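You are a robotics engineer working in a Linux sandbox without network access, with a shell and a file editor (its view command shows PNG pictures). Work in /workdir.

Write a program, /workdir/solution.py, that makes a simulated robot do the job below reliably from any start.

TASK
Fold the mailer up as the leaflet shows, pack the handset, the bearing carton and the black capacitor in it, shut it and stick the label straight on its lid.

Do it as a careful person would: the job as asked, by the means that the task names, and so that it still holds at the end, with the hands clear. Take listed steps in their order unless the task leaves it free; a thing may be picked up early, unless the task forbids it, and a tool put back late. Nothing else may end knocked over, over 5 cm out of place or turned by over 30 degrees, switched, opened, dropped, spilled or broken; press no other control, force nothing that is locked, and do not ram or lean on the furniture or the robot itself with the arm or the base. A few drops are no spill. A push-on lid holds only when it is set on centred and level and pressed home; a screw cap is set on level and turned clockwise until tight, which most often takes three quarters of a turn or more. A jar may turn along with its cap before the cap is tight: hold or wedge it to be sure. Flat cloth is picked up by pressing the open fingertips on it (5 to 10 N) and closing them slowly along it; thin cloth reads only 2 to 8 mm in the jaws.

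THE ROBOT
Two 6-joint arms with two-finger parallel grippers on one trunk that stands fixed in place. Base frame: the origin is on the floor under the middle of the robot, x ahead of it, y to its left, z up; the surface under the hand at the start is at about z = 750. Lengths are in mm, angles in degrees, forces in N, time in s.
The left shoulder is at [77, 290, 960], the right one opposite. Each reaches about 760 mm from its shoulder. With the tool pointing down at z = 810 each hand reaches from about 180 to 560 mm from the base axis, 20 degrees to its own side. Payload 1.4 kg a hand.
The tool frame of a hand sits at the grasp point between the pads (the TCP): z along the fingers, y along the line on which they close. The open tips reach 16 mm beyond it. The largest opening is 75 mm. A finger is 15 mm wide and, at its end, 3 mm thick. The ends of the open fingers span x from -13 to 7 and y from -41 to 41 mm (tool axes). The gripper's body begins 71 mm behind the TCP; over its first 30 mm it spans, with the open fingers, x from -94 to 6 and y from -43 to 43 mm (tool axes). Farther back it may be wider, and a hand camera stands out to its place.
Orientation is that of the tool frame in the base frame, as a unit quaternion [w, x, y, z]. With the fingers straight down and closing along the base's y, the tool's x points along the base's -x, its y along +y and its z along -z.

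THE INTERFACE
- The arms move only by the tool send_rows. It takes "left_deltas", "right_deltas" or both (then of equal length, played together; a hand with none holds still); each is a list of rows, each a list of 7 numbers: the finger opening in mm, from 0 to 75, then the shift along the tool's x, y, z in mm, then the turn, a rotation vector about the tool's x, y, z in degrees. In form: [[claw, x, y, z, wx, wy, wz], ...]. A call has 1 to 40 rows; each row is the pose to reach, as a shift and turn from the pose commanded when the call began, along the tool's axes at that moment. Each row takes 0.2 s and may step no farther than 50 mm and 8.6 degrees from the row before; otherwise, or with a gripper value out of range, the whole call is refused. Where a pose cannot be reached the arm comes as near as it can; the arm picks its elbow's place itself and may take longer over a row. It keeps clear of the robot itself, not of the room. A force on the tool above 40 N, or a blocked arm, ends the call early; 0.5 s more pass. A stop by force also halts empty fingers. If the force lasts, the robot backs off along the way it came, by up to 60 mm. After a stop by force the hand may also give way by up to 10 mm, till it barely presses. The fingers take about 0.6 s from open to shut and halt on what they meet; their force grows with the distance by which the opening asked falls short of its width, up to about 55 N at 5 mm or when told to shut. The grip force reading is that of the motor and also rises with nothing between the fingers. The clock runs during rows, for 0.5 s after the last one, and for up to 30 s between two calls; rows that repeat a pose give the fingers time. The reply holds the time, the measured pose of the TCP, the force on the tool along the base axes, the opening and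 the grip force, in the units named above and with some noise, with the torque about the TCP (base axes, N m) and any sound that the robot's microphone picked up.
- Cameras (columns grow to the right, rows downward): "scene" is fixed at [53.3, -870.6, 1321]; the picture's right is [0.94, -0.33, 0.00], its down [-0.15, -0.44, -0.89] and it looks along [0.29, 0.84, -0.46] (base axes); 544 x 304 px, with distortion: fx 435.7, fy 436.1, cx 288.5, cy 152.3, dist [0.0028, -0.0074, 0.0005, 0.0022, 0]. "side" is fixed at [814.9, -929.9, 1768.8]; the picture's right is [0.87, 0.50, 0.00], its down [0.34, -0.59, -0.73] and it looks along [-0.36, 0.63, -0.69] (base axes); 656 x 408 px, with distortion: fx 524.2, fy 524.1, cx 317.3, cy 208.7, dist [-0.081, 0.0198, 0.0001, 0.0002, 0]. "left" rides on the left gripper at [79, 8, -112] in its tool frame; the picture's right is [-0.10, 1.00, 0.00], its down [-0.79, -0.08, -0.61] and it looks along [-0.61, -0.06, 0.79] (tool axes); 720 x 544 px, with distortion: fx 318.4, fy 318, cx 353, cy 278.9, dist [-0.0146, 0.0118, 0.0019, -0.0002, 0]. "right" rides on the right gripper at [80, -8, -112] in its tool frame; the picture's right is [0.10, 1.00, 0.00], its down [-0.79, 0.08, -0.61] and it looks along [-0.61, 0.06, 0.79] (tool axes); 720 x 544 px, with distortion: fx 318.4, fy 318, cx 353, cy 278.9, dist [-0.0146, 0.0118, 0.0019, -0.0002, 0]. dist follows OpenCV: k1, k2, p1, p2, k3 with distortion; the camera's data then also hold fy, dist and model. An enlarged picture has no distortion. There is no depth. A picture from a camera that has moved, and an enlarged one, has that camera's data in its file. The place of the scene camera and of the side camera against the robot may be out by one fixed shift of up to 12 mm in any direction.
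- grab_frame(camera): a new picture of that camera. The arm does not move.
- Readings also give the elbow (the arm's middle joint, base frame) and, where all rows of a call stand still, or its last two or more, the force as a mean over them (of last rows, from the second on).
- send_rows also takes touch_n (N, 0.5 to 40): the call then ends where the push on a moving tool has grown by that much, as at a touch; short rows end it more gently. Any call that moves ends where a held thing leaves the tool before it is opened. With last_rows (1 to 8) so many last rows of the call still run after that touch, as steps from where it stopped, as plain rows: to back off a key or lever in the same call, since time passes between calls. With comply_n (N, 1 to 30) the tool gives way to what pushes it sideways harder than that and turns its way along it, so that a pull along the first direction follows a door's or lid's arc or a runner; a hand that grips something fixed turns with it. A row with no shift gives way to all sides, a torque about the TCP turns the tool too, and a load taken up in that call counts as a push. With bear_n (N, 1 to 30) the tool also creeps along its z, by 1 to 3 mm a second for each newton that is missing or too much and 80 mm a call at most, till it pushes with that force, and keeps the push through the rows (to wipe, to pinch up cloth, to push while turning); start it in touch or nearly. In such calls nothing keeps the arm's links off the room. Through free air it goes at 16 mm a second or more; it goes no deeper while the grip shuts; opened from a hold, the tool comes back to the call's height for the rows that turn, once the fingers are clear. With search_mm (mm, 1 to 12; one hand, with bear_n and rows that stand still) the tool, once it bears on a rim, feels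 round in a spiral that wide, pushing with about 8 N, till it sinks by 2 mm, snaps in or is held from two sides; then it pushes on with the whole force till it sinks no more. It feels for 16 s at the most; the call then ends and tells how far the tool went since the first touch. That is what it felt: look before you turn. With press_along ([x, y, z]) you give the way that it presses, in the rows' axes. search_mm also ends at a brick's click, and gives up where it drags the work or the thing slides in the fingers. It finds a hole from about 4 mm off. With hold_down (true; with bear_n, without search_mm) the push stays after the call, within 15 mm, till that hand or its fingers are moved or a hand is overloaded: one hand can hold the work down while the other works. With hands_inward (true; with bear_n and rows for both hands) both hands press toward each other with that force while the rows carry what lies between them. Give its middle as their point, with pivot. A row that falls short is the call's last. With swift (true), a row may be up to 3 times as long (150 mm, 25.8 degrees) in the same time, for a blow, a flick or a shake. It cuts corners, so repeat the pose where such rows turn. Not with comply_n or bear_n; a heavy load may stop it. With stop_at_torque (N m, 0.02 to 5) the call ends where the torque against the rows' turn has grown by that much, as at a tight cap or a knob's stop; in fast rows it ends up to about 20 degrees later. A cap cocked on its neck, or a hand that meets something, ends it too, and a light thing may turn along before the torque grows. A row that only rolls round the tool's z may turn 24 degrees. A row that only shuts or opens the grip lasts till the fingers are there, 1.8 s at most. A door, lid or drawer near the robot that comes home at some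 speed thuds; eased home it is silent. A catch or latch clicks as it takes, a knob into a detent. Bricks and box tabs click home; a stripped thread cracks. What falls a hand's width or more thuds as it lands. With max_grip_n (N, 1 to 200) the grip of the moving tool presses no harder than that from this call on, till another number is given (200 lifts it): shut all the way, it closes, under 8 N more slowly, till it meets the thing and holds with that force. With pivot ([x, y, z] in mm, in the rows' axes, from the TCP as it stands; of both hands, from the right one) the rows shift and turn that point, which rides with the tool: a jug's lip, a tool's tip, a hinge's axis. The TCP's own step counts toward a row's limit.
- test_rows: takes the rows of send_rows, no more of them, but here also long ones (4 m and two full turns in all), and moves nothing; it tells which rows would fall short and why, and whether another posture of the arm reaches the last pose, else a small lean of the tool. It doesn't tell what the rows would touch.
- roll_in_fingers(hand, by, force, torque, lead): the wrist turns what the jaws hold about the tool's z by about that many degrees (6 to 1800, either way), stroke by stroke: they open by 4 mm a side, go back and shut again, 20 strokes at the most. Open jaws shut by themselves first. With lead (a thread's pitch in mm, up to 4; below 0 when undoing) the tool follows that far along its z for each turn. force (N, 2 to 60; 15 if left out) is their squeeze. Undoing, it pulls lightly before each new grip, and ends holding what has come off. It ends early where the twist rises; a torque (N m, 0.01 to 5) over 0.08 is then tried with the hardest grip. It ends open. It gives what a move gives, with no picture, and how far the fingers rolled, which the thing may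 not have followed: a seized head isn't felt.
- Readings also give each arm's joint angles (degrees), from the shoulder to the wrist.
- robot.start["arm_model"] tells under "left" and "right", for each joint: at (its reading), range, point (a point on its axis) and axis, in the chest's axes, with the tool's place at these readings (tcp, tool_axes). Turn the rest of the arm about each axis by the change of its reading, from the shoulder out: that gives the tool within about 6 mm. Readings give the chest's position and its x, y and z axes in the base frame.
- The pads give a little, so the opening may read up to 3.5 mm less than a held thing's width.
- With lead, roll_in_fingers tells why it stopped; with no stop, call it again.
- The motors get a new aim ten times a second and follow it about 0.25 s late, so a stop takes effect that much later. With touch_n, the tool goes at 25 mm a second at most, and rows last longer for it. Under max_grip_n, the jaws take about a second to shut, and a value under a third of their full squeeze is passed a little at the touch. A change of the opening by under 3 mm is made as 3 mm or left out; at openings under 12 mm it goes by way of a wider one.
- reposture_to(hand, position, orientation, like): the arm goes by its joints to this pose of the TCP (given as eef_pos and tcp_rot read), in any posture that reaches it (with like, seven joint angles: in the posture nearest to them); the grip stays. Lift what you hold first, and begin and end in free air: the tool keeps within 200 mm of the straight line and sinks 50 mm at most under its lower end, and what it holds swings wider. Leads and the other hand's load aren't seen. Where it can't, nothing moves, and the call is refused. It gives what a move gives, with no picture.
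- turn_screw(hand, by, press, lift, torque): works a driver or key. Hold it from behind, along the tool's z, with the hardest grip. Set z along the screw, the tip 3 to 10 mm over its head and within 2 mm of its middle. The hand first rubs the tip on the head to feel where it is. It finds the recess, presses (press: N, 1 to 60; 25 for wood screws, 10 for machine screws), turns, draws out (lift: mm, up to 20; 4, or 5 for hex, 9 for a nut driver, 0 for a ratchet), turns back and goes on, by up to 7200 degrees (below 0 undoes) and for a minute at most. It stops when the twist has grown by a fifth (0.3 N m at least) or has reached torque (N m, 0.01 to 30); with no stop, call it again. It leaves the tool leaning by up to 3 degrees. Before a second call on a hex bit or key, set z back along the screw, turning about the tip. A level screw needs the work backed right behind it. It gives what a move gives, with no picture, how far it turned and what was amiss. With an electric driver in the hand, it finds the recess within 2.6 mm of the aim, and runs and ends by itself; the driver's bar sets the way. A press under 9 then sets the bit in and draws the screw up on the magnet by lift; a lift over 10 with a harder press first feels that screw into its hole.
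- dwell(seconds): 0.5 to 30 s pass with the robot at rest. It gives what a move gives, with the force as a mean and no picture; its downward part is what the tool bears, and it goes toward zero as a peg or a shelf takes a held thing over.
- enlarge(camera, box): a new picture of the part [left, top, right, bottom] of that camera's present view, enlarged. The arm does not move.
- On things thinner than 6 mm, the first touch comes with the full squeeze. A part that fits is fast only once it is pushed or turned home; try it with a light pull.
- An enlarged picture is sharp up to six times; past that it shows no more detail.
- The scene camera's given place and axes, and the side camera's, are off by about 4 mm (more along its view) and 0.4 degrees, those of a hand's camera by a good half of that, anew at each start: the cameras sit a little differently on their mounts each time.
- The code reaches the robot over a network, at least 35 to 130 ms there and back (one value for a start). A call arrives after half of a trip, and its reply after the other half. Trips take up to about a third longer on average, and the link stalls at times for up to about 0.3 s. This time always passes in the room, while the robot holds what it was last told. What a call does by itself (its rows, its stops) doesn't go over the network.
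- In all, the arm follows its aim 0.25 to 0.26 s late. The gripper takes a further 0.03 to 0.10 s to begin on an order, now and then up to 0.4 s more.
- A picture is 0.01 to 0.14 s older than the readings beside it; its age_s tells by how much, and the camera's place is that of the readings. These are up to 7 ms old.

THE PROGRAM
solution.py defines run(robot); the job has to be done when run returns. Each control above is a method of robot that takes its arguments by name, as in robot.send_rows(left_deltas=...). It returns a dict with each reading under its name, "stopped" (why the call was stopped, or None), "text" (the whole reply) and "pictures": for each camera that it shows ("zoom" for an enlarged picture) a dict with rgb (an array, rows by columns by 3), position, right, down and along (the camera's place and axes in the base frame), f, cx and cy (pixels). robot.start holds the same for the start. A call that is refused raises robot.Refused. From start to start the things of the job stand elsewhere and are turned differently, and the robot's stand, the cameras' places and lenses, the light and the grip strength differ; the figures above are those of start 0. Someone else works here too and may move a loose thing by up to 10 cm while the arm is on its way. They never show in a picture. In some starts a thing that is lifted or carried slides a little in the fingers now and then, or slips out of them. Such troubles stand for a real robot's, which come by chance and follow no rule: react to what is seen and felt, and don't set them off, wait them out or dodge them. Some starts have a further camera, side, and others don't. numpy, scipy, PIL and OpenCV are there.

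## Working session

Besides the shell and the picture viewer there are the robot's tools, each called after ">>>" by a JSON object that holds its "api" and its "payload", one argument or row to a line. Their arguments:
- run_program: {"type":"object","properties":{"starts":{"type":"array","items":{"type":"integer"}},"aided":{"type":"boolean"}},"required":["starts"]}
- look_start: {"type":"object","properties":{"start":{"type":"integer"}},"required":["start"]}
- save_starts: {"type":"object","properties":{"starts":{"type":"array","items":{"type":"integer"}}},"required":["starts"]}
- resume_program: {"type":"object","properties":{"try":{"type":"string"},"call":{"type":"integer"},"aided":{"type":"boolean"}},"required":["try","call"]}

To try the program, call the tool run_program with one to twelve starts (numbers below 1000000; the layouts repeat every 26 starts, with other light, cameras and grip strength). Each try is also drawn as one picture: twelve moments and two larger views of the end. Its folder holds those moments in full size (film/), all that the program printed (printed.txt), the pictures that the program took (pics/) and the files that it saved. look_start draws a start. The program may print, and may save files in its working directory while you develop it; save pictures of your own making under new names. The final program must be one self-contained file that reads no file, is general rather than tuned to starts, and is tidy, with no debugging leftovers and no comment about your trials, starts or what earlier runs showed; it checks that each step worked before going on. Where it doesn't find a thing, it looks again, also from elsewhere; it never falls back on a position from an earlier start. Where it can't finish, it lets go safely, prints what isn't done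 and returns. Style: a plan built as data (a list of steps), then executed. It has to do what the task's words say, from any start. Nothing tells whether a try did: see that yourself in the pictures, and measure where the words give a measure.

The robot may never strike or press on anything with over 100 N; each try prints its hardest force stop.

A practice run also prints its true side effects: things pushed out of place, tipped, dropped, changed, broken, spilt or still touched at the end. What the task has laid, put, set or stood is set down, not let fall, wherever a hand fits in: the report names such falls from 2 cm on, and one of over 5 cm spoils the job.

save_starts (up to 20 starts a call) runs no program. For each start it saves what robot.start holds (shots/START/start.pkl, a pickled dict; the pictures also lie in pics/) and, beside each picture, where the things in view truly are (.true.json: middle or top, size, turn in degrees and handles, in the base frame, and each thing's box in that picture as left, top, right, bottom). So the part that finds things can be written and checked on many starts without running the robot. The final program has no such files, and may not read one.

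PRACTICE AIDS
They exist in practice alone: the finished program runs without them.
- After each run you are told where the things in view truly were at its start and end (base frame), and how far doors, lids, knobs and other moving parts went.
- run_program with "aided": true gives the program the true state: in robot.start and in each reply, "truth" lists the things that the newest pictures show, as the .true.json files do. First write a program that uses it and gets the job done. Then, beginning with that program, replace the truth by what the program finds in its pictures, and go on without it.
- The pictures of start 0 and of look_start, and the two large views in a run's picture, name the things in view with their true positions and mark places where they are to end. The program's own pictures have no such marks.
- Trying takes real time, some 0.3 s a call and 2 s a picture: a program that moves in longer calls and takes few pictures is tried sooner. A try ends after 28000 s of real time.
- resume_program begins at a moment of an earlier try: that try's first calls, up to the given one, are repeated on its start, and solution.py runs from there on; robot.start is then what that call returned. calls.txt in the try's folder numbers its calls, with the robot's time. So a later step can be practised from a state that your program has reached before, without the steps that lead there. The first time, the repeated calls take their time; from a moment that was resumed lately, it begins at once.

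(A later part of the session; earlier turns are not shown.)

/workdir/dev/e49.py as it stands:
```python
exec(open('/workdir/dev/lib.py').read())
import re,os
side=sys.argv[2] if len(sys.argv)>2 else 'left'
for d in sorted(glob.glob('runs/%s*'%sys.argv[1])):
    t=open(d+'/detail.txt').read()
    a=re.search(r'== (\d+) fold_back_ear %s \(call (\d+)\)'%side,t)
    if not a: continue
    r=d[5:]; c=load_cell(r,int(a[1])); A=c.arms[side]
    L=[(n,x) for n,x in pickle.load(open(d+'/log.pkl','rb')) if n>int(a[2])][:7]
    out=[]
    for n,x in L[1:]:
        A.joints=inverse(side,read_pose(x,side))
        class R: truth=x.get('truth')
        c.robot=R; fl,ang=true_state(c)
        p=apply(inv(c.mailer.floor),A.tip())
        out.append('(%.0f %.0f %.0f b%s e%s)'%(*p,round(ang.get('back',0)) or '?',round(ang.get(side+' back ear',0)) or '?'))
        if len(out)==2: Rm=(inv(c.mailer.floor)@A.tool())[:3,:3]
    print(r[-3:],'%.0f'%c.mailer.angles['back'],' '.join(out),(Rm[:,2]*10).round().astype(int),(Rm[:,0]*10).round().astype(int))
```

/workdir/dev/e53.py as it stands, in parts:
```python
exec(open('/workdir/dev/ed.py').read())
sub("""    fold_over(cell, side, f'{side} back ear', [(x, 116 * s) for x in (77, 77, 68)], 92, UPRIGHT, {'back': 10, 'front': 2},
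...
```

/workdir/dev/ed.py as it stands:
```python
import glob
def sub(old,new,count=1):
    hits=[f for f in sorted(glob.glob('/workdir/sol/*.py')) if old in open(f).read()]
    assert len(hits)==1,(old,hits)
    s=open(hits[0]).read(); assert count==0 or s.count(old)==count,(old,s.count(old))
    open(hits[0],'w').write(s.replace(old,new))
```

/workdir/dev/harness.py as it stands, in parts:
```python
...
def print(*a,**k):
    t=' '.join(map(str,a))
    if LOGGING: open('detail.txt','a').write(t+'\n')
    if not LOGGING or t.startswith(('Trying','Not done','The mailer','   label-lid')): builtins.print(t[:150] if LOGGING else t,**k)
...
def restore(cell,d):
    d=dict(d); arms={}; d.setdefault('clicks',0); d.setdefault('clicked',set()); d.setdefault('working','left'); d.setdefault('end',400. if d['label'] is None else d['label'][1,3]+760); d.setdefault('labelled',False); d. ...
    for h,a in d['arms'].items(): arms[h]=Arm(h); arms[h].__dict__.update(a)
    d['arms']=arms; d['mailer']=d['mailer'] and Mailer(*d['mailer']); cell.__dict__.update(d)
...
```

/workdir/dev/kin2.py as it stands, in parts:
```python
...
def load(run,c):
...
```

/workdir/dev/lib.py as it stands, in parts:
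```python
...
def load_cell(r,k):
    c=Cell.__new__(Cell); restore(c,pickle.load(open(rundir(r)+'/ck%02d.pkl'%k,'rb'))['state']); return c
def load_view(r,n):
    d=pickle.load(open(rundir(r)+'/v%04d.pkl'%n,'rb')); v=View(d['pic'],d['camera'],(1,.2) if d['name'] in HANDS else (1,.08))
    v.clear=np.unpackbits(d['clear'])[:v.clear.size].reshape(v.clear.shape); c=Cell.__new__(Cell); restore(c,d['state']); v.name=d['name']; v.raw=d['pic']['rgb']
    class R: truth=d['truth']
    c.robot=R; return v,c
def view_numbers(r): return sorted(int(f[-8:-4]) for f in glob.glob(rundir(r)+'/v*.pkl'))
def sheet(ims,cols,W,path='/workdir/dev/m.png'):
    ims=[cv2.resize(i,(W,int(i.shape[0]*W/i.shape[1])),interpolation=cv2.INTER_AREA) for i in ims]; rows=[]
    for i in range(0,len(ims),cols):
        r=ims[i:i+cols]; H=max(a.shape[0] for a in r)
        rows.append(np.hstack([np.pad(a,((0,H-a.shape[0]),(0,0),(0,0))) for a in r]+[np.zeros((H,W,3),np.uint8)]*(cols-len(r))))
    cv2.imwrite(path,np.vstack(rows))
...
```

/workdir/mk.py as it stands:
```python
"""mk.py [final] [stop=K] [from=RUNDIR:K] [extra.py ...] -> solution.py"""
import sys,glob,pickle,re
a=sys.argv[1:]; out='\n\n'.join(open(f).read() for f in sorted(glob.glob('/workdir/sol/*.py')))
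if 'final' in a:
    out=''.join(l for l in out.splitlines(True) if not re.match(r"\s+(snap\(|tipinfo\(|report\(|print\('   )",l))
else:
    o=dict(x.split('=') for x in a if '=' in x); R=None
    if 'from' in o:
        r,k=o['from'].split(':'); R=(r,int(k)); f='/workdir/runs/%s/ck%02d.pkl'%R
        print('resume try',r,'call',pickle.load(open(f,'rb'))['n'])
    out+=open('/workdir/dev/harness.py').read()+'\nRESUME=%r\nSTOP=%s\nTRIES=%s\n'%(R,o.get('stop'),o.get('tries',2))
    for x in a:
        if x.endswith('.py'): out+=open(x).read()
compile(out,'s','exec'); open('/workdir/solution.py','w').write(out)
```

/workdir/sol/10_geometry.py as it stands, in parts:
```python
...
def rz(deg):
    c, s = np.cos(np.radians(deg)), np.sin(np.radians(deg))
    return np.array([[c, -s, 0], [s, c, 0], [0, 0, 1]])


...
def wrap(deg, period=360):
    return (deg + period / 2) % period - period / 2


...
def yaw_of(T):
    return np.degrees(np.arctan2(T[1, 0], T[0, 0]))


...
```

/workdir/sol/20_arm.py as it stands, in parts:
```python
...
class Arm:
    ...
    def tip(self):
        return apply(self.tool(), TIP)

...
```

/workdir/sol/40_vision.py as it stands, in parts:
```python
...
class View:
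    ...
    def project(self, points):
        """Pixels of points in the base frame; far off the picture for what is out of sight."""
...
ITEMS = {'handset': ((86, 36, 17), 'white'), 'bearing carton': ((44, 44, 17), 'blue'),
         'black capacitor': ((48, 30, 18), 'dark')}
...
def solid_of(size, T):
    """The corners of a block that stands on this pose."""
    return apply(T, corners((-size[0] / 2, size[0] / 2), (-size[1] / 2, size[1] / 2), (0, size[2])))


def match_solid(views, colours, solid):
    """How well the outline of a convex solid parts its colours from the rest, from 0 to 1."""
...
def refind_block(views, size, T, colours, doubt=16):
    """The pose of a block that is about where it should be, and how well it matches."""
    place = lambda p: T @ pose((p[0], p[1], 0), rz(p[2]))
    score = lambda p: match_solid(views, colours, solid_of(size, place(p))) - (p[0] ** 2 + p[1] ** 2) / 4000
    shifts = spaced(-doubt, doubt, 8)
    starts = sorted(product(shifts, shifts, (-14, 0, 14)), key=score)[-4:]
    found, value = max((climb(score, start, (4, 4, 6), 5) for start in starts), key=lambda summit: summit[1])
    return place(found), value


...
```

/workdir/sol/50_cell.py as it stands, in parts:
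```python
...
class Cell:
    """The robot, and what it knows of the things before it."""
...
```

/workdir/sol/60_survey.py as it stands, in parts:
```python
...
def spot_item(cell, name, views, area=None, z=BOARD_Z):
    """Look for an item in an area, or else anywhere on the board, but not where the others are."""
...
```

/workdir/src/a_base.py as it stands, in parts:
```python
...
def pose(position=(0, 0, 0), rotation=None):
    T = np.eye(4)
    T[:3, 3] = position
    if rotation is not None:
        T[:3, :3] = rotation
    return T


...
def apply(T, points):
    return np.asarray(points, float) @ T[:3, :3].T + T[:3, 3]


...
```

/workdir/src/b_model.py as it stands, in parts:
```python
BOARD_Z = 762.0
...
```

>>> {"api": "resume_program", "payload": {
  "try": "110_start399",
  "call": 288,
  "aided": true
}}

```text
start 399: the program ran to its end; ended at 330 s after 32 calls; force stops 0; side effects: post box front is still touched; picture: runs/111_start399/film.png
truly, at the start (base frame, mm): mailer middle [487.0, 10.0, 763.0], turned -90.0 degrees; handset middle [569.0, 306.0, 770.0], turned -87.0 degrees; mailer inside top [491.0, 10.0, 764.0], turned -90.0 degrees; bearing carton middle [369.0, 386.0, 770.0], turned 125.0 degrees; black capacitor middle [472.0, 387.0, 771.0], turned -39.0 degrees; label middle [527.0, -310.0, 837.0], turned -90.0 degrees; label feeder middle [560.0, -310.0, 799.0], turned -90.0 degrees; mailer right inner wall middle [487.0, -173.0, 763.0], turned to -0.0 degrees (shut 90.0, open 0.0); mailer right front ear middle [402.0, -98.0, 763.0], turned to -0.0 degrees (shut 90.0, open 0.0); mailer right wall top middle [487.0, -140.0, 763.0], turned to -0.0 degrees (shut 90.0, open 0.0); mailer right outer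 wall middle [487.0, -107.0, 763.0], turned to 0.0 degrees (shut 90.0, open 0.0)
truly, at the end (base frame, mm): mailer middle [428.0, 0.0, 763.0], turned -90.0 degrees; handset middle [569.0, 306.0, 770.0], turned -87.0 degrees; mailer inside top [432.0, 0.0, 764.0], turned -90.0 degrees; bearing carton middle [369.0, 386.0, 770.0], turned 125.0 degrees; black capacitor middle [472.0, 387.0, 771.0], turned -39.0 degrees; label middle [527.0, -310.0, 837.0], turned -90.0 degrees; mailer front wall middle [371.0, 0.0, 794.0], turned to 89.2 degrees (shut 90.0, open 0.0); mailer right front ear middle [371.0, -108.0, 792.0], turned to -1.0 degrees (shut 90.0, open 0.0); mailer right outer wall middle [428.0, -117.0, 763.0], turned to 0.0 degrees (shut 90.0, open 0.0); mailer left lid wing middle [505.0, 101.0, 879.0], turned to -1.6 degrees (shut 90.0, open 0.0); mailer back wall middle [492.0, 0.0, 793.0], turned to 75.2 degrees (shut 90.0, open 0.0); mailer right wall top middle [428.0, -150.0, 763.0], turned to 1.1 degrees (shut 90.0, open 0.0); mailer right back ear middle [493.0, -108.0, 791.0], turned to -2.5 degrees (shut 90.0, open 0.0); mailer left front ear middle [370.0, 108.0, 792.0], turned to -1.0 degrees (shut 90.0, open 0.0); mailer lid middle [505.0, 0.0, 878.0], turned to 9.2 degrees (shut 90.0, open 0.0); mailer left back ear middle [467.0, 85.0, 798.0], turned to 86.7 degrees (shut 90.0, open 0.0)
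truly, parts that move: mailer right inner wall turns from 90 (shut) to 0 (open) degrees: -0 at the start, -0 to 1.2 on the way, 1.1 at the end; mailer right front ear turns from 90 (shut) to 0 (open) degrees: -0 at the start, -1.1 to 2.4 on the way, -1 at the end; mailer right wall top turns from 90 (shut) to 0 (open) degrees: -0 at the start, -0 to 1.2 on the way, 1.1 at the end; mailer right outer wall turns from 90 (shut) to 0 (open) degrees: 0 at the start, 0 to 3.4 on the way, 0 at the end; mailer right back ear turns from 90 (shut) to 0 (open) degrees: 0 at the start, -2.6 to 1.4 on the way, -2.5 at the end; mailer left inner wall turns from 90 (shut) to 0 (open) degrees: -0 at the start, -0 to -0 on the way, 0 at the end; mailer left wall top turns from 90 (shut) to 0 (open) degrees: -0 at the start, -0 to -0 on the way, 0 at the end; mailer left front ear turns from 90 (shut) to 0 (open) degrees: -0 at the start, -5.9 to 0.1 on the way, -1 at the end
   label-lid [  22. -310.  -41.] yaw 0 tilt 0
```

```bash
cd /workdir && cut -c1-260 runs/111_start399/detail.txt; sed -n 56,72p runs/110_start399/detail.txt | cut -c1-260; python3 dev/e49.py 111; python3 dev/e49.py 110;  python3 mk.py tries=5 stop=18 from=110_start397:17
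```

```text
== 17 fold_back_ear left (call 288)
   [310 t318 pushed] M [425.6   0.1 762.9] yaw 0.4 (true [424.9   1.  763. ] 0 tilt 0) front 89/89 back 85/75 lid 10/? LBE 156/150
   [310 ] l tip(m) [39.2 57.8 14.3] miss [-1.  -1.8 -0.6] F [ 0.9  0.  -1.5] w 0.0
   [319 t328 swept] M [426.    0.8 763.1] yaw 0.5 (true [425.9   1.  763. ] 0 tilt 0) front 89/89 back 75/75 lid 10/9 LBE 88/87
   [319 t328 real 91 cpu 4] M [426.    0.8 763.1] yaw 0.5 (true [425.9   1.  763. ] 0 tilt 0) front 89/89 back 75/75 lid 10/9 LBE 88/87
   [320 t328 end] M [426.    0.8 763.1] yaw 0.5 (true [425.9   1.  763. ] 0 tilt 0) front 89/89 back 75/75 lid 10/9 LBE 88/87
   label-lid [  22. -310.  -41.] yaw 0 tilt 0
== 17 fold_back_ear left (call 288)
FAILED Trouble('the left hand is held up by something') ['fold_back_ear:2110', 'fold_over:1676', 'sweep:1654', 'push_through:1549']
   [305 ] l tip(m) [49.3 99.1 32.3] miss [-21.8  -2.9  -8.5] F [ 5.8  3.2 -1.5] w 0.0
   [305 ] r tip(m) [-58.2 -30.5  32.4] miss [ 0.8 -0.2  4. ] F [-1.9 -2.2 18.5] w 1.7
   [309 t315 fail] M [425.6   0.1 762.9] yaw 0.4 (true [423.9   1.  766. ] 1 tilt 4) front 89/93 back 85/94 lid 10/? LBE 0/27
Trying to fold the left ears in: the left hand is held up by something
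   [333 t332 recovered] M [424.8   1.2 762.7] yaw 1.0 (true [423.9   2.  763. ] 1 tilt 0) front 89/? back 87/? lid 10/8 LBE 11/12
== 14 hold_box right (call 333)
   [350 t346 real 26 cpu 1] M [429.4   2.7 763.5] yaw 0.8 (true [428.9   2.  763. ] 1 tilt 0) front 87/89 back 87/85 lid 10/8 LBE 11/?
== 15 shift_box right work_place (call 350)
== 16 square_back_wall left (call 350)
== 17 fold_back_ear left (call 350)
   [372 t363 pushed] M [429.4   2.7 763.5] yaw 0.8 (true [428.9   3.  763. ] 1 tilt 0) front 87/89 back 87/78 lid 10/? LBE 156/152
   [372 ] l tip(m) [38.7 57.  12.8] miss [-0.9 -1.   0.2] F [ 0.5  0.1 -2.3] w 0.0
   [381 t373 swept] M [429.1   2.8 763. ] yaw 0.7 (true [428.9   3.  763. ] 0 tilt 0) front 89/89 back 77/78 lid 10/8 LBE 90/88
   [381 t373 real 94 cpu 3] M [429.1   2.8 763. ] yaw 0.7 (true [428.9   3.  763. ] 0 tilt 0) front 89/89 back 77/78 lid 10/8 LBE 90/88
== 18 fold_front_ear left (call 381)
399 85 (63 127 11 b85 e3) (51 126 15 b85 e19) (37 119 18 b85 e41) (28 110 19 b85 e57) (23 98 19 b85 e76) (20 84 19 b85 e96) [ 0 -8 -6] [-10   0   0]
390 88 (63 116 17 b? e4) (55 117 19 b? e15) (48 116 22 b? e24) (48 114 22 b? e24) (49 107 25 b? e25) (49 105 25 b? e25) [ 0 -9 -5] [-10   0   0]
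391 84 (63 117 15 b? e7) (55 117 20 b? e17) (43 114 19 b? e35) (33 106 21 b? e56) (25 96 22 b? e76) (22 84 19 b? e96) [ 0 -9 -5] [-10   0   0]
392 87 (64 117 16 b87 e3) (54 117 18 b87 e21) (43 115 18 b87 e37) (32 106 19 b87 e58) (25 94 21 b87 e81) (23 82 18 b86 e98) [ 0 -9 -5] [-10   0   0]
393 87 (65 116 20 b? e4) (54 117 19 b? e20) (42 114 21 b? e36) (33 108 22 b? e54) (23 96 21 b? e77) (23 83 22 b88 e94) [ 3 -8 -5] [-10  -3   0]
394 88 (65 117 18 b? e4) (54 118 17 b84 e22) (43 115 18 b84 e37) (31 107 19 b84 e57) (25 96 21 b84 e76) (23 83 20 b84 e94) [ 3 -8 -6] [-10  -3  -1]
395 84 (65 117 13 b? e4) (56 118 17 b? e18) (44 113 19 b? e38) (32 106 21 b? e59) (26 96 21 b? e77) (24 85 20 b87 e96) [ 0 -9 -5] [-10   0   0]
396 86 (65 118 15 b? e4) (55 117 19 b? e19) (42 114 20 b? e38) (33 106 19 b? e60) (25 95 20 b? e75) (23 85 18 b? e92) [ 0 -8 -6] [-10   0  -1]
397 87 (61 116 14 b? e7) (54 117 19 b? e16) (51 116 23 b? e18) (49 113 21 b? e18) (46 104 27 b? e18) (47 95 33 b95 e18) [ 0 -9 -5] [-10   0   0]
398 88 (63 117 15 b86 e4) (56 118 18 b89 e17) (43 114 18 b89 e37) (31 106 19 b89 e58) (24 96 20 b89 e78) (22 84 20 b88 e95) [ 3 -8 -6] [-10  -3  -1]
399 85 (64 117 14 b85 e4) (55 117 18 b89 e16) (48 116 22 b94 e25) (48 109 27 b94 e26) (47 107 26 b94 e26) (49 99 33 b94 e27) [ 0 -9 -5] [-10   0   0]
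400 87 (63 117 16 b84 e6) (55 118 20 b89 e16) (41 113 19 b91 e39) (31 106 19 b91 e58) (26 96 19 b91 e75) (23 86 18 b88 e93) [ 0 -9 -5] [-10   0   0]
401 87 (66 118 17 b87 e1) (56 118 17 b? e15) (41 111 16 b? e41) (33 105 18 b? e58) (27 96 21 b? e76) (21 85 19 b? e94) [ 0 -9 -5] [-10   0   0]
resume try 110_start397 call 344
```

>>> {"api": "resume_program", "payload": {
  "try": "110_start397",
  "call": 344,
  "aided": true
}}

```text
start 397: the program ran to its end; ended at 350 s after 32 calls; force stops 0; side effects: post box front is still touched; picture: runs/112_start397/film.png
truly, at the start (base frame, mm): mailer middle [324.0, -119.0, 763.0], turned -74.0 degrees; handset middle [429.0, 160.0, 770.0], turned -55.0 degrees; mailer inside top [328.0, -118.0, 764.0], turned -74.0 degrees; bearing carton middle [404.0, 250.0, 770.0], turned -71.0 degrees; black capacitor middle [237.0, 289.0, 771.0], turned 93.0 degrees; label middle [377.0, -410.0, 837.0], turned -90.0 degrees; mailer front wall middle [241.0, -143.0, 763.0], turned to 0.0 degrees (shut 90.0, open 0.0); mailer back wall middle [408.0, -95.0, 763.0], turned to -0.0 degrees (shut 90.0, open 0.0); mailer right outer wall middle [356.0, -231.0, 763.0], turned to 0.0 degrees (shut 90.0, open 0.0); mailer left outer wall middle [292.0, -7.0, 763.0], turned to 0.0 degrees (shut 90.0, open 0.0); packing board middle [419.0, -90.0, 756.0], turned -90.0 degrees; mailer right front ear middle [272.0, -247.0, 763.0], turned to -0.0 degrees (shut 90.0, open 0.0); mailer left front ear middle [212.0, -39.0, 763.0], turned to -0.0 degrees (shut 90.0, open 0.0); mailer right back ear middle [436.0, -199.0, 763.0], turned to 0.0 degrees (shut 90.0, open 0.0); mailer left back ear middle [376.0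, 9.0, 763.0], turned to 0.0 degrees (shut 90.0, open 0.0); mailer right wall top middle [365.0, -263.0, 763.0], turned to -0.0 degrees (shut 90.0, open 0.0)
truly, at the end (base frame, mm): mailer middle [438.0, -35.0, 763.0], turned -91.0 degrees; handset middle [496.0, 275.0, 770.0], turned 180.0 degrees; mailer inside top [442.0, -35.0, 764.0], turned -91.0 degrees; bearing carton middle [404.0, 250.0, 770.0], turned -71.0 degrees; black capacitor middle [237.0, 289.0, 771.0], turned 93.0 degrees; label middle [377.0, -410.0, 837.0], turned -90.0 degrees; mailer front wall middle [382.0, -35.0, 794.0], turned to 89.5 degrees (shut 90.0, open 0.0); packing board middle [419.0, -90.0, 756.0], turned -90.0 degrees; mailer right front ear middle [381.0, -143.0, 792.0], turned to -0.9 degrees (shut 90.0, open 0.0); mailer right outer wall middle [437.0, -152.0, 763.0], turned to 0.0 degrees (shut 90.0, open 0.0); mailer left lid wing middle [511.0, 65.0, 880.0], turned to 2.7 degrees (shut 90.0, open 0.0); mailer back wall middle [501.0, -36.0, 793.0], turned to 78.4 degrees (shut 90.0, open 0.0); mailer right wall top middle [437.0, -186.0, 763.0], turned to 1.0 degrees (shut 90.0, open 0.0); mailer right back ear middle [500.0, -144.0, 792.0], turned to -2.4 degrees (shut 90.0, open 0.0); mailer left front ear middle [383.0, 73.0, 792.0], turned to -0.9 degrees (shut 90.0, open 0.0); mailer lid middle [511.0, -36.0, 878.0], turned to 7.0 degrees (shut 90.0, open 0.0)
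truly, parts that move: mailer front wall turns from 90 (shut) to 0 (open) degrees: 0 at the start, -5.2 to 144.6 on the way, 89.5 at the end; mailer back wall turns from 90 (shut) to 0 (open) degrees: -0 at the start, -0 to 134.3 on the way, 78.4 at the end; mailer right outer wall turns from 90 (shut) to 0 (open) degrees: 0 at the start, 0 to 3.3 on the way, 0 at the end; mailer left outer wall turns from 90 (shut) to 0 (open) degrees: 0 at the start, -0.5 to 0.6 on the way, 0.6 at the end; mailer right front ear turns from 90 (shut) to 0 (open) degrees: -0 at the start, -0.9 to 3.3 on the way, -0.9 at the end; mailer left front ear turns from 90 (shut) to 0 (open) degrees: -0 at the start, -7.6 to 0.1 on the way, -0.9 at the end; mailer right back ear turns from 90 (shut) to 0 (open) degrees: 0 at the start, -2.6 to 1.1 on the way, -2.4 at the end; mailer left back ear turns from 90 (shut) to 0 (open) degrees: 0 at the start, -15.3 to 151.7 on the way, 87.9 at the end
   label-lid [-127.5 -376.3  -41. ] yaw 1 tilt 0
```

```bash
cd /workdir && cut -c1-260 runs/112_start397/detail.txt;  python3 dev/e49.py 112;  python3 mk.py tries=5 stop=18 from=110_start390:17
```

```text
== 17 fold_back_ear left (call 344)
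   [366 t339 pushed] M [425.8 -32.9 762.8] yaw -0.5 (true [425.6 -32.5 763. ] -1 tilt 0) front 88/90 back 87/78 lid 8/? LBE 156/150 LW 4/3
   [366 ] l tip(m) [39.3 55.5 12.4] miss [-0.1 -0.2  0.4] F [-1.6  1.8  0.1] w 0.0
   [375 t350 swept] M [425.8 -32.5 762.9] yaw -0.5 (true [425.6 -32.5 763. ] -1 tilt 0) front 88/90 back 77/78 lid 8/7 LBE 89/? LW 4/3
   [375 t350 real 76 cpu 4] M [425.8 -32.5 762.9] yaw -0.5 (true [425.6 -32.5 763. ] -1 tilt 0) front 88/90 back 77/78 lid 8/7 LBE 89/? LW 4/3
   [376 t350 end] M [425.8 -32.5 762.9] yaw -0.5 (true [425.6 -32.5 763. ] -1 tilt 0) front 88/90 back 77/78 lid 8/7 LBE 89/? LW 4/3
   label-lid [-127.5 -376.3  -41. ] yaw 1 tilt 0
397 87 (61 126 11 b? e6) (50 125 15 b? e20) (36 119 15 b? e40) (25 109 16 b? e58) (20 98 16 b? e76) (22 83 19 b? e95) [ 0 -8 -6] [-10   0   0]
resume try 110_start390 call 303
```

```bash
cd /workdir && cat sol/60_survey.py; ls -d runs/* | sed 's/_start.*//' | uniq -c | tail -32; du -sh runs; df -h . | tail -1
```

```text
# ---------------------------------------------------------------------------- getting to know the place

STATIONS = 7


def park(cell, hand):
    """Take a hand out of the way, to its own side."""
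    cell.travel(hand, at((330, min(400 * SIGN[hand], cell.end + 30), 950), aim(0, 10, 0)))


def find_mailer(cell):
    """Find the flat blank roughly, in the first pictures or else from above the board."""
    views = [View(picture) for picture in cell.robot.start['pictures'].values()]
    cell.mailer = Mailer(lying(450, 0, 0))
    for hand in (*HANDS, None):
        floor = find_blank(views, range(-180, 180, 4))
        if floor is not None:
            cell.mailer, cell.end = Mailer(floor), floor[1, 3] + 370
            return
        if hand:
            cell.travel(hand, cell.vantage(hand, np.array([450, 150 * SIGN[hand], BOARD_Z]), 330))
            views = [cell.view(hand)]
    raise Trouble('the blank is not to be seen')


def calibration_poses(cell, hand):
    """Poses that show the blank from as many different postures as can be."""
    arm, points = cell.arms[hand], cell.obstacles(hand)
    random = np.random.default_rng(1)
    options = []
    for _ in range(3000):
        R = aim(random.uniform(-180, 180), random.uniform(0, 50), random.uniform(-180, 180))
        target = cell.mailer.point('floor', *random.uniform((-20, -70), (130, 70)))
        q = arm.readings_for(at(target - random.uniform(270, 340) * R @ SIGHT, R, arm.mount[:3, 3]))
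        if (R @ SIGHT)[2] < -0.72 and joint_margin(q) > 8 and cell.room(hand, q, points) > 25:
            options.append(q)
            if len(options) == 90:
                break
    chosen = [arm.goal]
    while options and len(chosen) <= STATIONS:
        novelty = [min(np.linalg.norm((q - p) * (1, 1, 1, 1, 1, 0.5)) for p in chosen) for q in options]
        chosen.append(options.pop(np.argmax(novelty)))
    return [arm.tool(q) for q in sorted(chosen[1:], key=lambda q: q[5])]


def calibrate_arms(cell):
    """Learn each arm's errors from how its camera sees the flat blank."""
    sightings, shifts = [], {}
    for hand in ('right', 'left'):
        park(cell, hand)
    for hand, arm in cell.arms.items():
        views = []
        for T in calibration_poses(cell, hand):
            cell.travel(hand, T, 75)
            view = cell.view(hand)
            view.doubt = (25, 5)
            views.append(view)
            floor = find_blank([view], cell.mailer.yaw() + np.arange(-12, 13, 3))
            if floor is not None:
                seen, share = fit_mailer([view], Mailer(floor), np.full(6, 1e-3), {}, (30, 20, 12, 8, 5, 3, 3))
                if share > 0.6:
                    sightings.append((hand, arm.joints, inv(seen.floor) @ view.camera))
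        if sum(sighting[0] == hand for sighting in sightings) < 4:
            raise Trouble(f'the {hand} camera sees too little of the blank')
        shifts[hand] = fingertip_shift(views, arm)
        park(cell, hand)
    floor, misfit = calibrate(cell.arms, sightings, shifts, cell.mailer.floor)
    if misfit > 1.5:
        raise Trouble('the pictures of the blank do not agree')
    cell.mailer = Mailer(floor)
    for camera in cell.fixed:
        view = cell.view(camera)
        given, view.doubt = view.camera, (14, 0.6)
        if fit_mailer([view], cell.mailer, np.full(6, 1e-3), {}, (45, 30, 20, 12, 8, 5, 3, 3))[1] > 0.4:
            cell.corrections[camera] = view.camera @ inv(given)


def views_from_above(cell, hand, spots):
    """One more picture each time, from above the next spot."""
    views = []
    for x, y in spots:
        with suppress(Trouble):
            cell.travel(hand, cell.vantage(hand, np.array([x, y, BOARD_Z]), 310, heading=0, lean=15))
            views.append(cell.view(hand))
            yield views


def on_board(cell):
    return lambda x, y: (cell.edge - 10 < x) & (x < cell.edge + BOARD_DEPTH) & (y < cell.end + 10)


def covers(T, size, x, y, margin):
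    """Whether points lie within a margin around a block."""
    along, across = (T[0, k] * (x - T[0, 3]) + T[1, k] * (y - T[1, 3]) for k in (0, 1))
    return (abs(along) < size[0] / 2 + margin) & (abs(across) < size[1] / 2 + margin)


def note_item(cell, name, T, match):
    if match > GOOD_MATCH:
        cell.items[name] = T
    return match > GOOD_MATCH


def track_item(cell, name, views):
    """Look for an item about where it should be."""
    size, colour = ITEMS[name]
    return note_item(cell, name, *refind_block(views, size, cell.items[name], ('thing', colour)))


def spot_item(cell, name, views, area=None, z=BOARD_Z):
    """Look for an item in an area, or else anywhere on the board, but not where the others are."""
    size, colour = ITEMS[name]
    board = corners((cell.edge + 4, cell.edge + BOARD_DEPTH - 6), (cell.end - 650, cell.end - 4), (BOARD_Z,))[[0, 1, 3, 2]]
    taken = lambda x, y: np.any([covers(T, ITEMS[other][0], x, y, 4) for other, T in cell.items.items() if other != name], axis=0)
    allowed = lambda x, y: (area or on_board(cell))(x, y) & ~taken(x, y)
    return note_item(cell, name, *find_block([view.within(board) for view in views], colour, size, z, allowed))


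def search_spots(cell):
    """Beside the blank till the board's near edge is known, then all over the board's left part."""
    for shift in ((-140, 300), (-220, 220), (-60, 380)):
        if cell.edge is None:
            yield cell.mailer.point('back', 83, 0)[:2] + shift
    if cell.edge is not None:
        yield from np.add((cell.edge, cell.end), [(55, -170), (170, -130), (40, -70), (40, -280), (200, -260)])


def find_items(cell):
    """Find the board's near edge, its left end and the three items."""
    for views in views_from_above(cell, 'left', search_spots(cell)):
        cell.edge = cell.edge or find_board_edge(views, cell.mailer.floor[1, 3] + 150)
        cell.end, cell.items = max(cell.end, find_board_end(views[-1])), {}
        if len(views) > 1 and cell.edge and all([spot_item(cell, name, views) or spot_item(cell, name, views[-1:]) for name in ITEMS]):
            return park(cell, 'left')
    raise Trouble('not all items are to be seen')


def spot_label(cell, views):
    label, match = find_block(views, 'white', (LABEL, LABEL, 0), LABEL_Z, on_board(cell))
    if match > GOOD_MATCH:
        cell.label = pose(label[:3, 3], rz(wrap(yaw_of(label), 90)))
    return match > GOOD_MATCH


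def find_label(cell):
    near = cell.mailer.point('back', 83, 0) + (-60, -320, 0) if cell.label is None else cell.label[:3, 3]
    for views in views_from_above(cell, 'right', near[:2] + [(0, 0), (-70, 70), (-40, -100), (60, 120)]):
        if len(views) > 1 and spot_label(cell, views):
            cell.unseen = NOTHING
            return
    raise Trouble('the label is not to be seen')


def survey(cell):
    find_items(cell)
    find_label(cell)
    park(cell, 'right')
      3 runs/078
      1 runs/079
     12 runs/080
     12 runs/081
     12 runs/082
     12 runs/086
      8 runs/087
      1 runs/088
      1 runs/089
      1 runs/090
      1 runs/091
      1 runs/092
      1 runs/093
      1 runs/094
      1 runs/095
      1 runs/096
      1 runs/097
      1 runs/098
      1 runs/099
      1 runs/100
      1 runs/101
     10 runs/102
      1 runs/103
      1 runs/104
      1 runs/105
      8 runs/106
      1 runs/107
      1 runs/108
      1 runs/109
     12 runs/110
      1 runs/111
      1 runs/112
18G	runs
/dev/vda        252G   22G   60G  27% /
```

```bash
cd /workdir && cat > dev/e54.py <<'E'
exec(open('/workdir/dev/lib.py').read())
import os
out=[]
for d in sorted(glob.glob('runs/08[0127]*')+glob.glob('runs/10[26]*')+glob.glob('runs/110*')):
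    r=d[5:]
    for n in view_numbers(r):
        D=pickle.load(open(d+'/v%04d.pkl'%n,'rb'))
        if D['name']!='left' or not D['truth'] or 'to_world' not in D['state']: continue
        st=D['state']; T={t['name']:t for t in D['truth']}
        c=Cell.__new__(Cell); restore(c,st); tip=c.arms['left'].tip()
        for name in st['items']:
            if name in T and T[name]['tilt']<3:
                p=apply(st['to_world'],T[name]['centre'])
                if np.linalg.norm(p[:2]-tip[:2])<35 and tip[2]-BOARD_Z<110 and np.linalg.norm(p[:2]-st['items'][name][:2,3])<20 and c.arms['left'].width>ITEMS[name][0][1]+15:
                    out.append((r,n,name,p,T[name]['yaw']+yaw_of(st['to_world']),tip[2]-BOARD_Z))
pickle.dump(out,open('dev/items.pkl','wb')); print(len(out))
E
time python3 dev/e54.py
```

```text
434
real	0m12.349s
user	0m3.063s
sys	0m3.063s
```

```bash
cd /workdir && cat > dev/e55.py <<'E'
exec(open('/workdir/dev/lib.py').read())
L=pickle.load(open('dev/items.pkl','rb'))
import collections
print(collections.Counter(l[2] for l in L))
def err(T,p,yaw,name):
    R=rz(yaw+90*(name=='handset'))
    d=R.T@(T[:3,3]-p)
    return d[0],d[1],wrap(yaw_of(T)-yaw,90)
res=[]
t0=time.time()
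for r,n,name,p,yaw,h in L:
    v,c=load_view(r,n); size,col=ITEMS[name]
    T,m=refind_block([v],size,c.items[name],('thing',col))
    res.append((*err(T,p,yaw,name),m))
res=np.array(res); print(time.time()-t0)
for name in ITEMS:
    k=[i for i,l in enumerate(L) if l[2]==name]
    print(name,len(k),'rms',np.sqrt((res[k,:3]**2).mean(0)),'max',abs(res[k,:3]).max(0),'match',np.percentile(res[k,3]*100,[0,5,50]))
    for i in k:
        if abs(res[i,:2]).max()>4.5: print('  ',L[i][:2],'%.0f'%L[i][5],res[i]*(1,1,1,100))
E
python3 dev/e55.py
```

```text
Counter({'handset': 169, 'bearing carton': 138, 'black capacitor': 127})
33.643755197525024
handset 169 rms [4.3 1.5 0.6] max [19.4  4.7  1.8] match [63.3 80.2 95.2]
   ('081_start19', 78) 40 [ 4.9 -0.2 -0.3 91.3]
   ('081_start21', 773) 96 [ 6.7 -1.6  0.4 97.7]
   ('081_start21', 779) 94 [ 4.6 -1.9  0.4 97.9]
   ('081_start21', 782) 42 [ 7.5 -1.5  1.2 97.8]
   ('081_start21', 785) 92 [ 4.6 -2.   0.4 95.1]
   ('081_start21', 788) 41 [ 7.5 -2.6  1.1 89. ]
   ('081_start21', 791) 92 [ 6.7 -1.9  0.4 98.6]
   ('081_start21', 794) 42 [ 5.6 -1.6  1.1 97.8]
   ('081_start21', 797) 42 [ 6.1 -1.8  1.2 93.2]
   ('081_start21', 828) 93 [ 7.3 -2.1  0.4 98.4]
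   ('081_start21', 831) 42 [ 7.1 -2.4  0.1 97. ]
   ('081_start21', 837) 41 [ 7.1 -1.3  1.2 97.7]
   ('081_start21', 840) 92 [ 4.8 -2.1  0.4 95.9]
   ('081_start21', 843) 42 [ 7.7 -2.5  0.1 97.5]
   ('081_start21', 846) 42 [ 7.3 -2.1  1.2 91.6]
   ('102_start309', 929) 94 [-8.8 -0.3 -0.3 87.3]
   ('102_start323', 772) 41 [ 4.8 -0.4  0.5 97.4]
   ('102_start366', 729) 95 [-6.6 -2.5  0.9 84.4]
   ('106_start309', 809) 92 [-9.8  1.1 -0.5 86.7]
   ('106_start373', 712) 93 [ 2.6  4.7  0.9 96.1]
   ('110_start392', 819) 92 [-10.5  -0.5  -0.4  85.2]
   ('110_start393', 759) 93 [ 7.3  1.7  0.4 87.8]
   ('110_start393', 762) 41 [12.8  1.2  0.1 80.9]
   ('110_start395', 729) 93 [10.9  2.1  0.6 80.2]
   ('110_start395', 732) 40 [19.4  1.9  0.3 72.1]
   ('110_start395', 735) 92 [10.9  1.4  0.3 80.8]
   ('110_start395', 738) 40 [18.1  2.4 -0.1 73. ]
   ('110_start395', 809) 94 [ 9.6  1.3 -0.2 83.3]
   ('110_start395', 812) 40 [18.1  2.3  0.5 72.7]
   ('110_start400', 800) 41 [ 5.  -2.2  1.  92.4]
bearing carton 138 rms [1.3 1.7 0.7] max [4.3 4.1 1.8] match [79.4 93.1 99. ]
black capacitor 127 rms [3.4 1.4 0.9] max [8.  3.1 3.9] match [66.7 76.7 92.8]
   ('080_start2', 73) 89 [-4.9  1.3  0.4 91.2]
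   ('080_start2', 78) 90 [-5.5  0.6 -1.1 87.6]
   ('080_start2', 113) 89 [-7.7  0.1 -0.1 88.6]
   ('081_start10', 152) 90 [-5.5  1.6  0.4 90.8]
   ('081_start21', 718) 94 [-5.9 -2.1 -0.6 95.6]
   ('081_start21', 721) 41 [-8.  -0.6 -0.8 98.9]
   ('081_start9', 706) 93 [-4.8  1.4 -0.2 97.8]
   ('081_start9', 709) 41 [-4.7  2.  -0.1 97.5]
   ('102_start306', 707) 90 [-5.4  0.4 -0.  67.7]
   ('102_start306', 744) 92 [-5.4 -0.5  0.5 95.1]
   ('102_start306', 747) 41 [-6.9  1.5  1.7 88.3]
   ('102_start368', 656) 94 [-5.4  0.7 -1.2 94.2]
   ('102_start368', 659) 42 [-4.9  1.2 -1.3 96.9]
   ('102_start382', 724) 94 [-6.4 -0.5  0.5 93.5]
   ('102_start382', 727) 41 [-6.9  1.5  1.1 92.5]
   ('106_start309', 758) 43 [-4.6 -0.1 -0.7 96.5]
   ('106_start371', 730) 99 [-5.7  0.2 -0.  94.7]
   ('106_start371', 733) 41 [-6.2  1.   0.3 96. ]
   ('110_start394', 683) 42 [-5.7  1.9 -0.6 91.9]
   ('110_start397', 816) 92 [-5.8 -0.5  0.3 93. ]
   ('110_start397', 826) 41 [-5.  -0.2  0.4 92.3]
   ('110_start399', 755) 41 [-5.7  1.   0.2 95.2]
   ('110_start400', 119) 40 [-4.5  2.8 -0.7 92.8]
```

```bash
cd /workdir && cat > dev/e56.py <<'E'
exec(open('/workdir/dev/lib.py').read())
ims=[]
for r,n in (('110_start395',738),('110_start393',762),('110_start392',819),('106_start309',809),('102_start366',729),('110_start400',800)):
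    v,c=load_view(r,n)
    size,col=ITEMS['handset']
    T,m=refind_block([v],size,c.items['handset'],('thing',col))
    t={t['name']:t for t in c.robot.truth}['handset']; p=apply(c.to_world,t['centre'])
    Tt=pose((*p[:2],BOARD_Z),rz(t['yaw']+90))
    im=v.raw[:,:,::-1].copy()
    for TT,cl in ((T,(0,0,255)),(Tt,(0,255,0))):
        cv2.polylines(im,[cv2.convexHull(v.project(solid_of(size,TT)).astype(np.int32))],True,cl,1)
    u=v.project(solid_of(size,Tt)).mean(0).astype(int); x0=max(0,u[0]-130); y0=max(0,u[1]-130)
    ims+=[im[y0:y0+260,x0:x0+260],(np.dstack([v.white,v.thing,v.clear])*255).astype(np.uint8)[y0:y0+260,x0:x0+260]]
sheet(ims,4,330)
E
python3 dev/e56.py
```

```text
(no output)
```

View /workdir/dev/m.png

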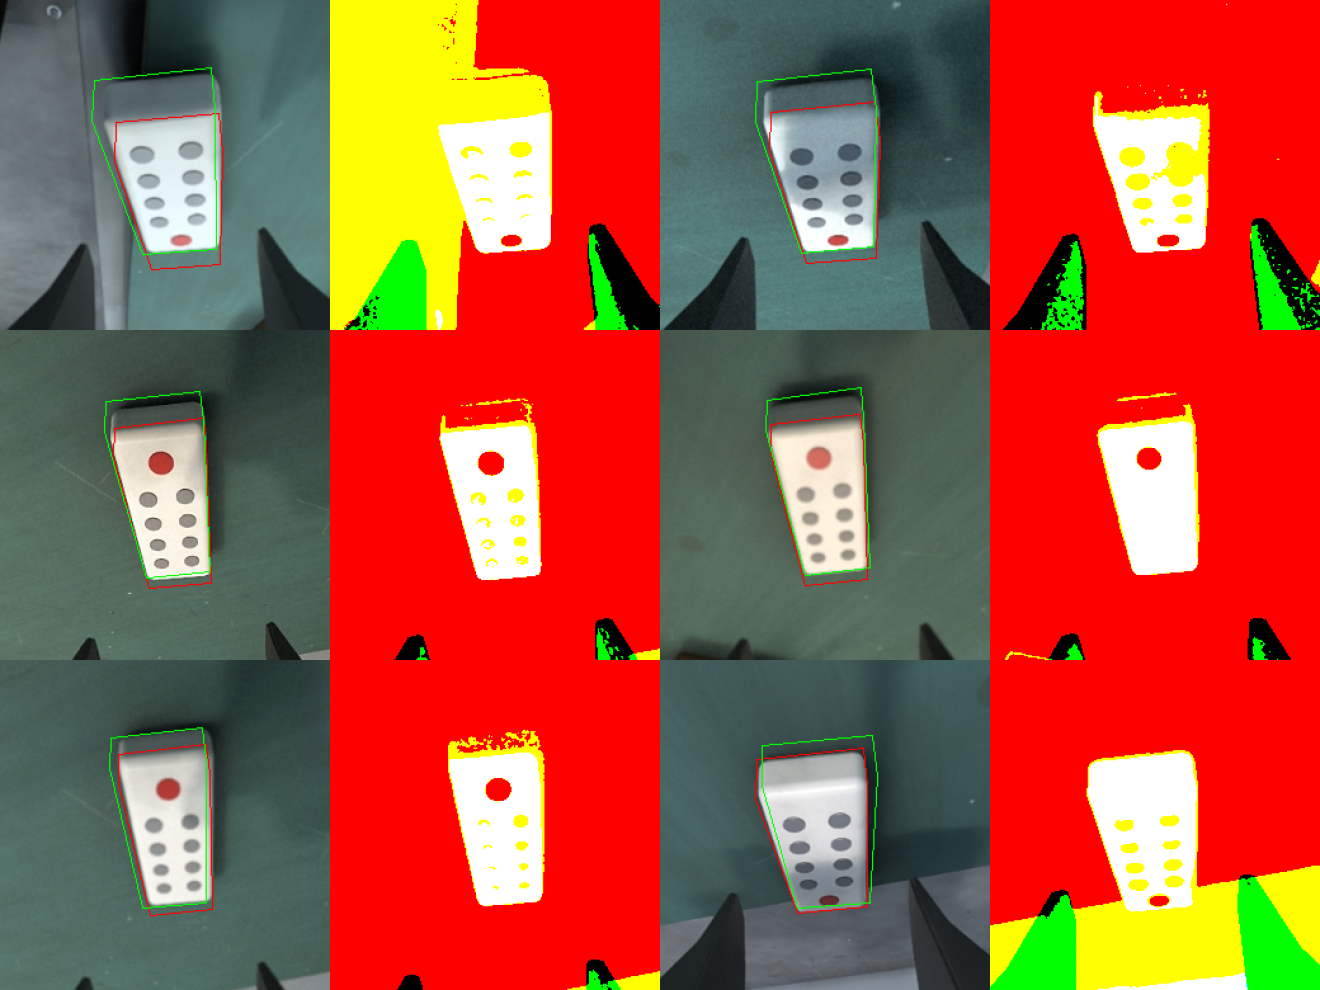

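```bash
cd /workdir && cat > dev/e57.py <<'E'
exec(open('/workdir/dev/ed.py').read())
sub('''    """The pose of a block that is about where it should be, and how well it matches."""
    place = lambda p: T @ pose((p[0], p[1], 0), rz(p[2]))
    score = lambda p: match_solid(views, colours, solid_of(size, place(p))) - (p[0] ** 2 + p[1] ** 2) / 4000
''','''    """The pose of a block that is about where it should be, and how well it matches; in shade only its top may look white."""
    place = lambda p: T @ pose((p[0], p[1], 0), rz(p[2]))
    shapes = lambda solid: (solid, solid[1::2]) if 'white' in colours and size[2] else (solid,)
    match = lambda p: max(match_solid(views, colours, shape) for shape in shapes(solid_of(size, place(p))))
    score = lambda p: match(p) - (p[0] ** 2 + p[1] ** 2) / 4000
''')
E
python3 dev/e57.py; sync; grep -n "def corners" -A3 sol/10_geometry.py; python3 dev/e55.py | head -32
```

```text
114:def corners(xs, ys, zs):
115-    return np.array(list(product(xs, ys, zs)), float)
116-
117-
Counter({'handset': 169, 'bearing carton': 138, 'black capacitor': 127})
44.2672061920166
handset 169 rms [2.7 1.5 0.6] max [7.7 4.7 1.8] match [85.3 89.7 98.2]
   ('081_start21', 773) 96 [ 6.7 -1.6  0.4 97.7]
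   ('081_start21', 779) 94 [ 4.6 -1.9  0.4 97.9]
   ('081_start21', 782) 42 [ 7.5 -1.5  1.2 97.8]
   ('081_start21', 785) 92 [ 4.6 -2.   0.4 95.1]
   ('081_start21', 788) 41 [ 7.5 -2.3  0.8 88.8]
   ('081_start21', 791) 92 [ 6.7 -1.9  0.4 98.6]
   ('081_start21', 794) 42 [ 5.6 -1.6  1.1 97.8]
   ('081_start21', 797) 42 [ 6.1 -1.8  1.2 93.2]
   ('081_start21', 828) 93 [ 7.3 -2.1  0.4 98.4]
   ('081_start21', 831) 42 [ 7.1 -2.4  0.1 97. ]
   ('081_start21', 837) 41 [ 7.1 -1.3  1.2 97.7]
   ('081_start21', 840) 92 [ 4.8 -2.1  0.4 95.9]
   ('081_start21', 843) 42 [ 7.7 -2.5  0.1 97.5]
   ('081_start21', 846) 42 [ 7.3 -2.1  1.2 91.6]
   ('102_start323', 772) 41 [ 4.8 -0.4  0.5 97.4]
   ('106_start373', 712) 93 [ 2.6  4.7  0.9 96.1]
   ('110_start400', 800) 41 [ 5.  -2.2  1.  92.4]
bearing carton 138 rms [1.3 1.7 0.7] max [4.3 4.1 1.8] match [79.4 93.1 99. ]
black capacitor 127 rms [3.4 1.4 0.9] max [8.  3.1 3.9] match [66.7 76.7 92.8]
   ('080_start2', 73) 89 [-4.9  1.3  0.4 91.2]
   ('080_start2', 78) 90 [-5.5  0.6 -1.1 87.6]
   ('080_start2', 113) 89 [-7.7  0.1 -0.1 88.6]
   ('081_start10', 152) 90 [-5.5  1.6  0.4 90.8]
   ('081_start21', 718) 94 [-5.9 -2.1 -0.6 95.6]
   ('081_start21', 721) 41 [-8.  -0.6 -0.8 98.9]
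   ('081_start9', 706) 93 [-4.8  1.4 -0.2 97.8]
   ('081_start9', 709) 41 [-4.7  2.  -0.1 97.5]
   ('102_start306', 707) 90 [-5.4  0.4 -0.  67.7]
   ('102_start306', 744) 92 [-5.4 -0.5  0.5 95.1]
```

```bash
cd /workdir && cat > dev/e58.py <<'E'
exec(open('/workdir/dev/lib.py').read())
import os
for d in sorted(glob.glob('runs/%s*'%sys.argv[1])):
    r=d[5:]
    if not os.path.exists(d+'/ck03.pkl'): continue
    n0,n1=[pickle.load(open(d+'/ck%02d.pkl'%k,'rb'))['n'] for k in (2,3)]
    c=load_cell(r,3); old=c.items['handset']; c.items={}
    vs=[]; T={}
    for n in view_numbers(r):
        if n0<n<=n1:
            v,cc=load_view(r,n); T.update({t['name']:t for t in cc.robot.truth})
            if v.name=='left': vs.append(v)
    ok=spot_item(c,'handset',vs) or spot_item(c,'handset',vs[-1:])
    p=apply(c.to_world,T['handset']['centre'])
    print(r,len(vs),ok,'old',old[:2,3]-p[:2],'new',c.items['handset'][:2,3]-p[:2] if ok else None,flush=True)
E
(python3 dev/e58.py '1[01][026]' > /tmp/a.txt & python3 dev/e58.py '08[0127]' > /tmp/b.txt; wait); paste /tmp/a.txt /tmp/b.txt | cut -c1-140
```

```text
102_start300 2 True old [-0.4 -0.2] new [-3.7 -0.2]	
102_start306 2 True old [-2.2 -1.5] new [-4.3 -2.6]	
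102_start309 2 True old [-0.  -1.3] new [-0.  -1.3]	
102_start323 2 True old [ 4.5 -3.7] new [-1.3  1.9]	
102_start366 2 True old [1.6 0.6] new [1.6 0.6]	
102_start368 2 True old [-0.2  1. ] new [-0.2  1. ]	
102_start374 2 True old [ 1.7 -1.9] new [ 0.3 -1.4]	
102_start382 2 True old [0.6 0.9] new [-2.4  1. ]	
102_start383 3 True old [ 0.3 -0.7] new [ 0.3 -0.7]	
102_start386 2 True old [ 0.8 -0.2] new [-1.8 -0.4]	
106_start300 2 True old [0.3 0. ] new [0.3 0. ]	
106_start309 2 True old [-0.5 -1.1] new [-0.5 -1.1]	
106_start371 2 True old [-2.  -0.2] new [-4. -1.]	
106_start373 2 True old [ 1.4 -0.2] new [ 1.4 -0.2]	
106_start376 2 True old [ 2.3 -2.3] new [ 2.3 -2.3]	
106_start379 2 True old [-0.1  1.1] new [-0.1  1.1]	
106_start386 2 True old [2.4 0.4] new [-0.5 -0.4]	
106_start389 2 True old [0.4 0.7] new [-2.1  0.1]	
110_start390 2 True old [ 1.1 -0.2] new [ 0.3 -0.4]	
110_start391 2 True old [-0.4 -0.7] new [-2.  -0.1]	
110_start392 2 True old [1.2 1.5] new [-1.2  0.8]	
110_start393 2 True old [ 1.9 -1.3] new [ 1.9 -1.3]	
110_start394 2 True old [0.9 0.7] new [0.9 0.7]	
110_start395 2 True old [ 0.1 -1.4] new [-0.1 -1.4]	
110_start396 2 True old [1.3 1. ] new [1.3 1. ]	
110_start397 2 True old [-3.1 -1.6] new [-5.2 -1.8]	
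110_start398 2 True old [0.8 0.1] new [0.8 0.1]	
110_start399 2 True old [ 2. -0.] new [-2.5 -0.3]	
110_start400 2 True old [ 3.9 -0.6] new [ 0.4 -1.5]	
110_start401 2 True old [-0.1 -3.5] new [-3.9  1.1]	
```

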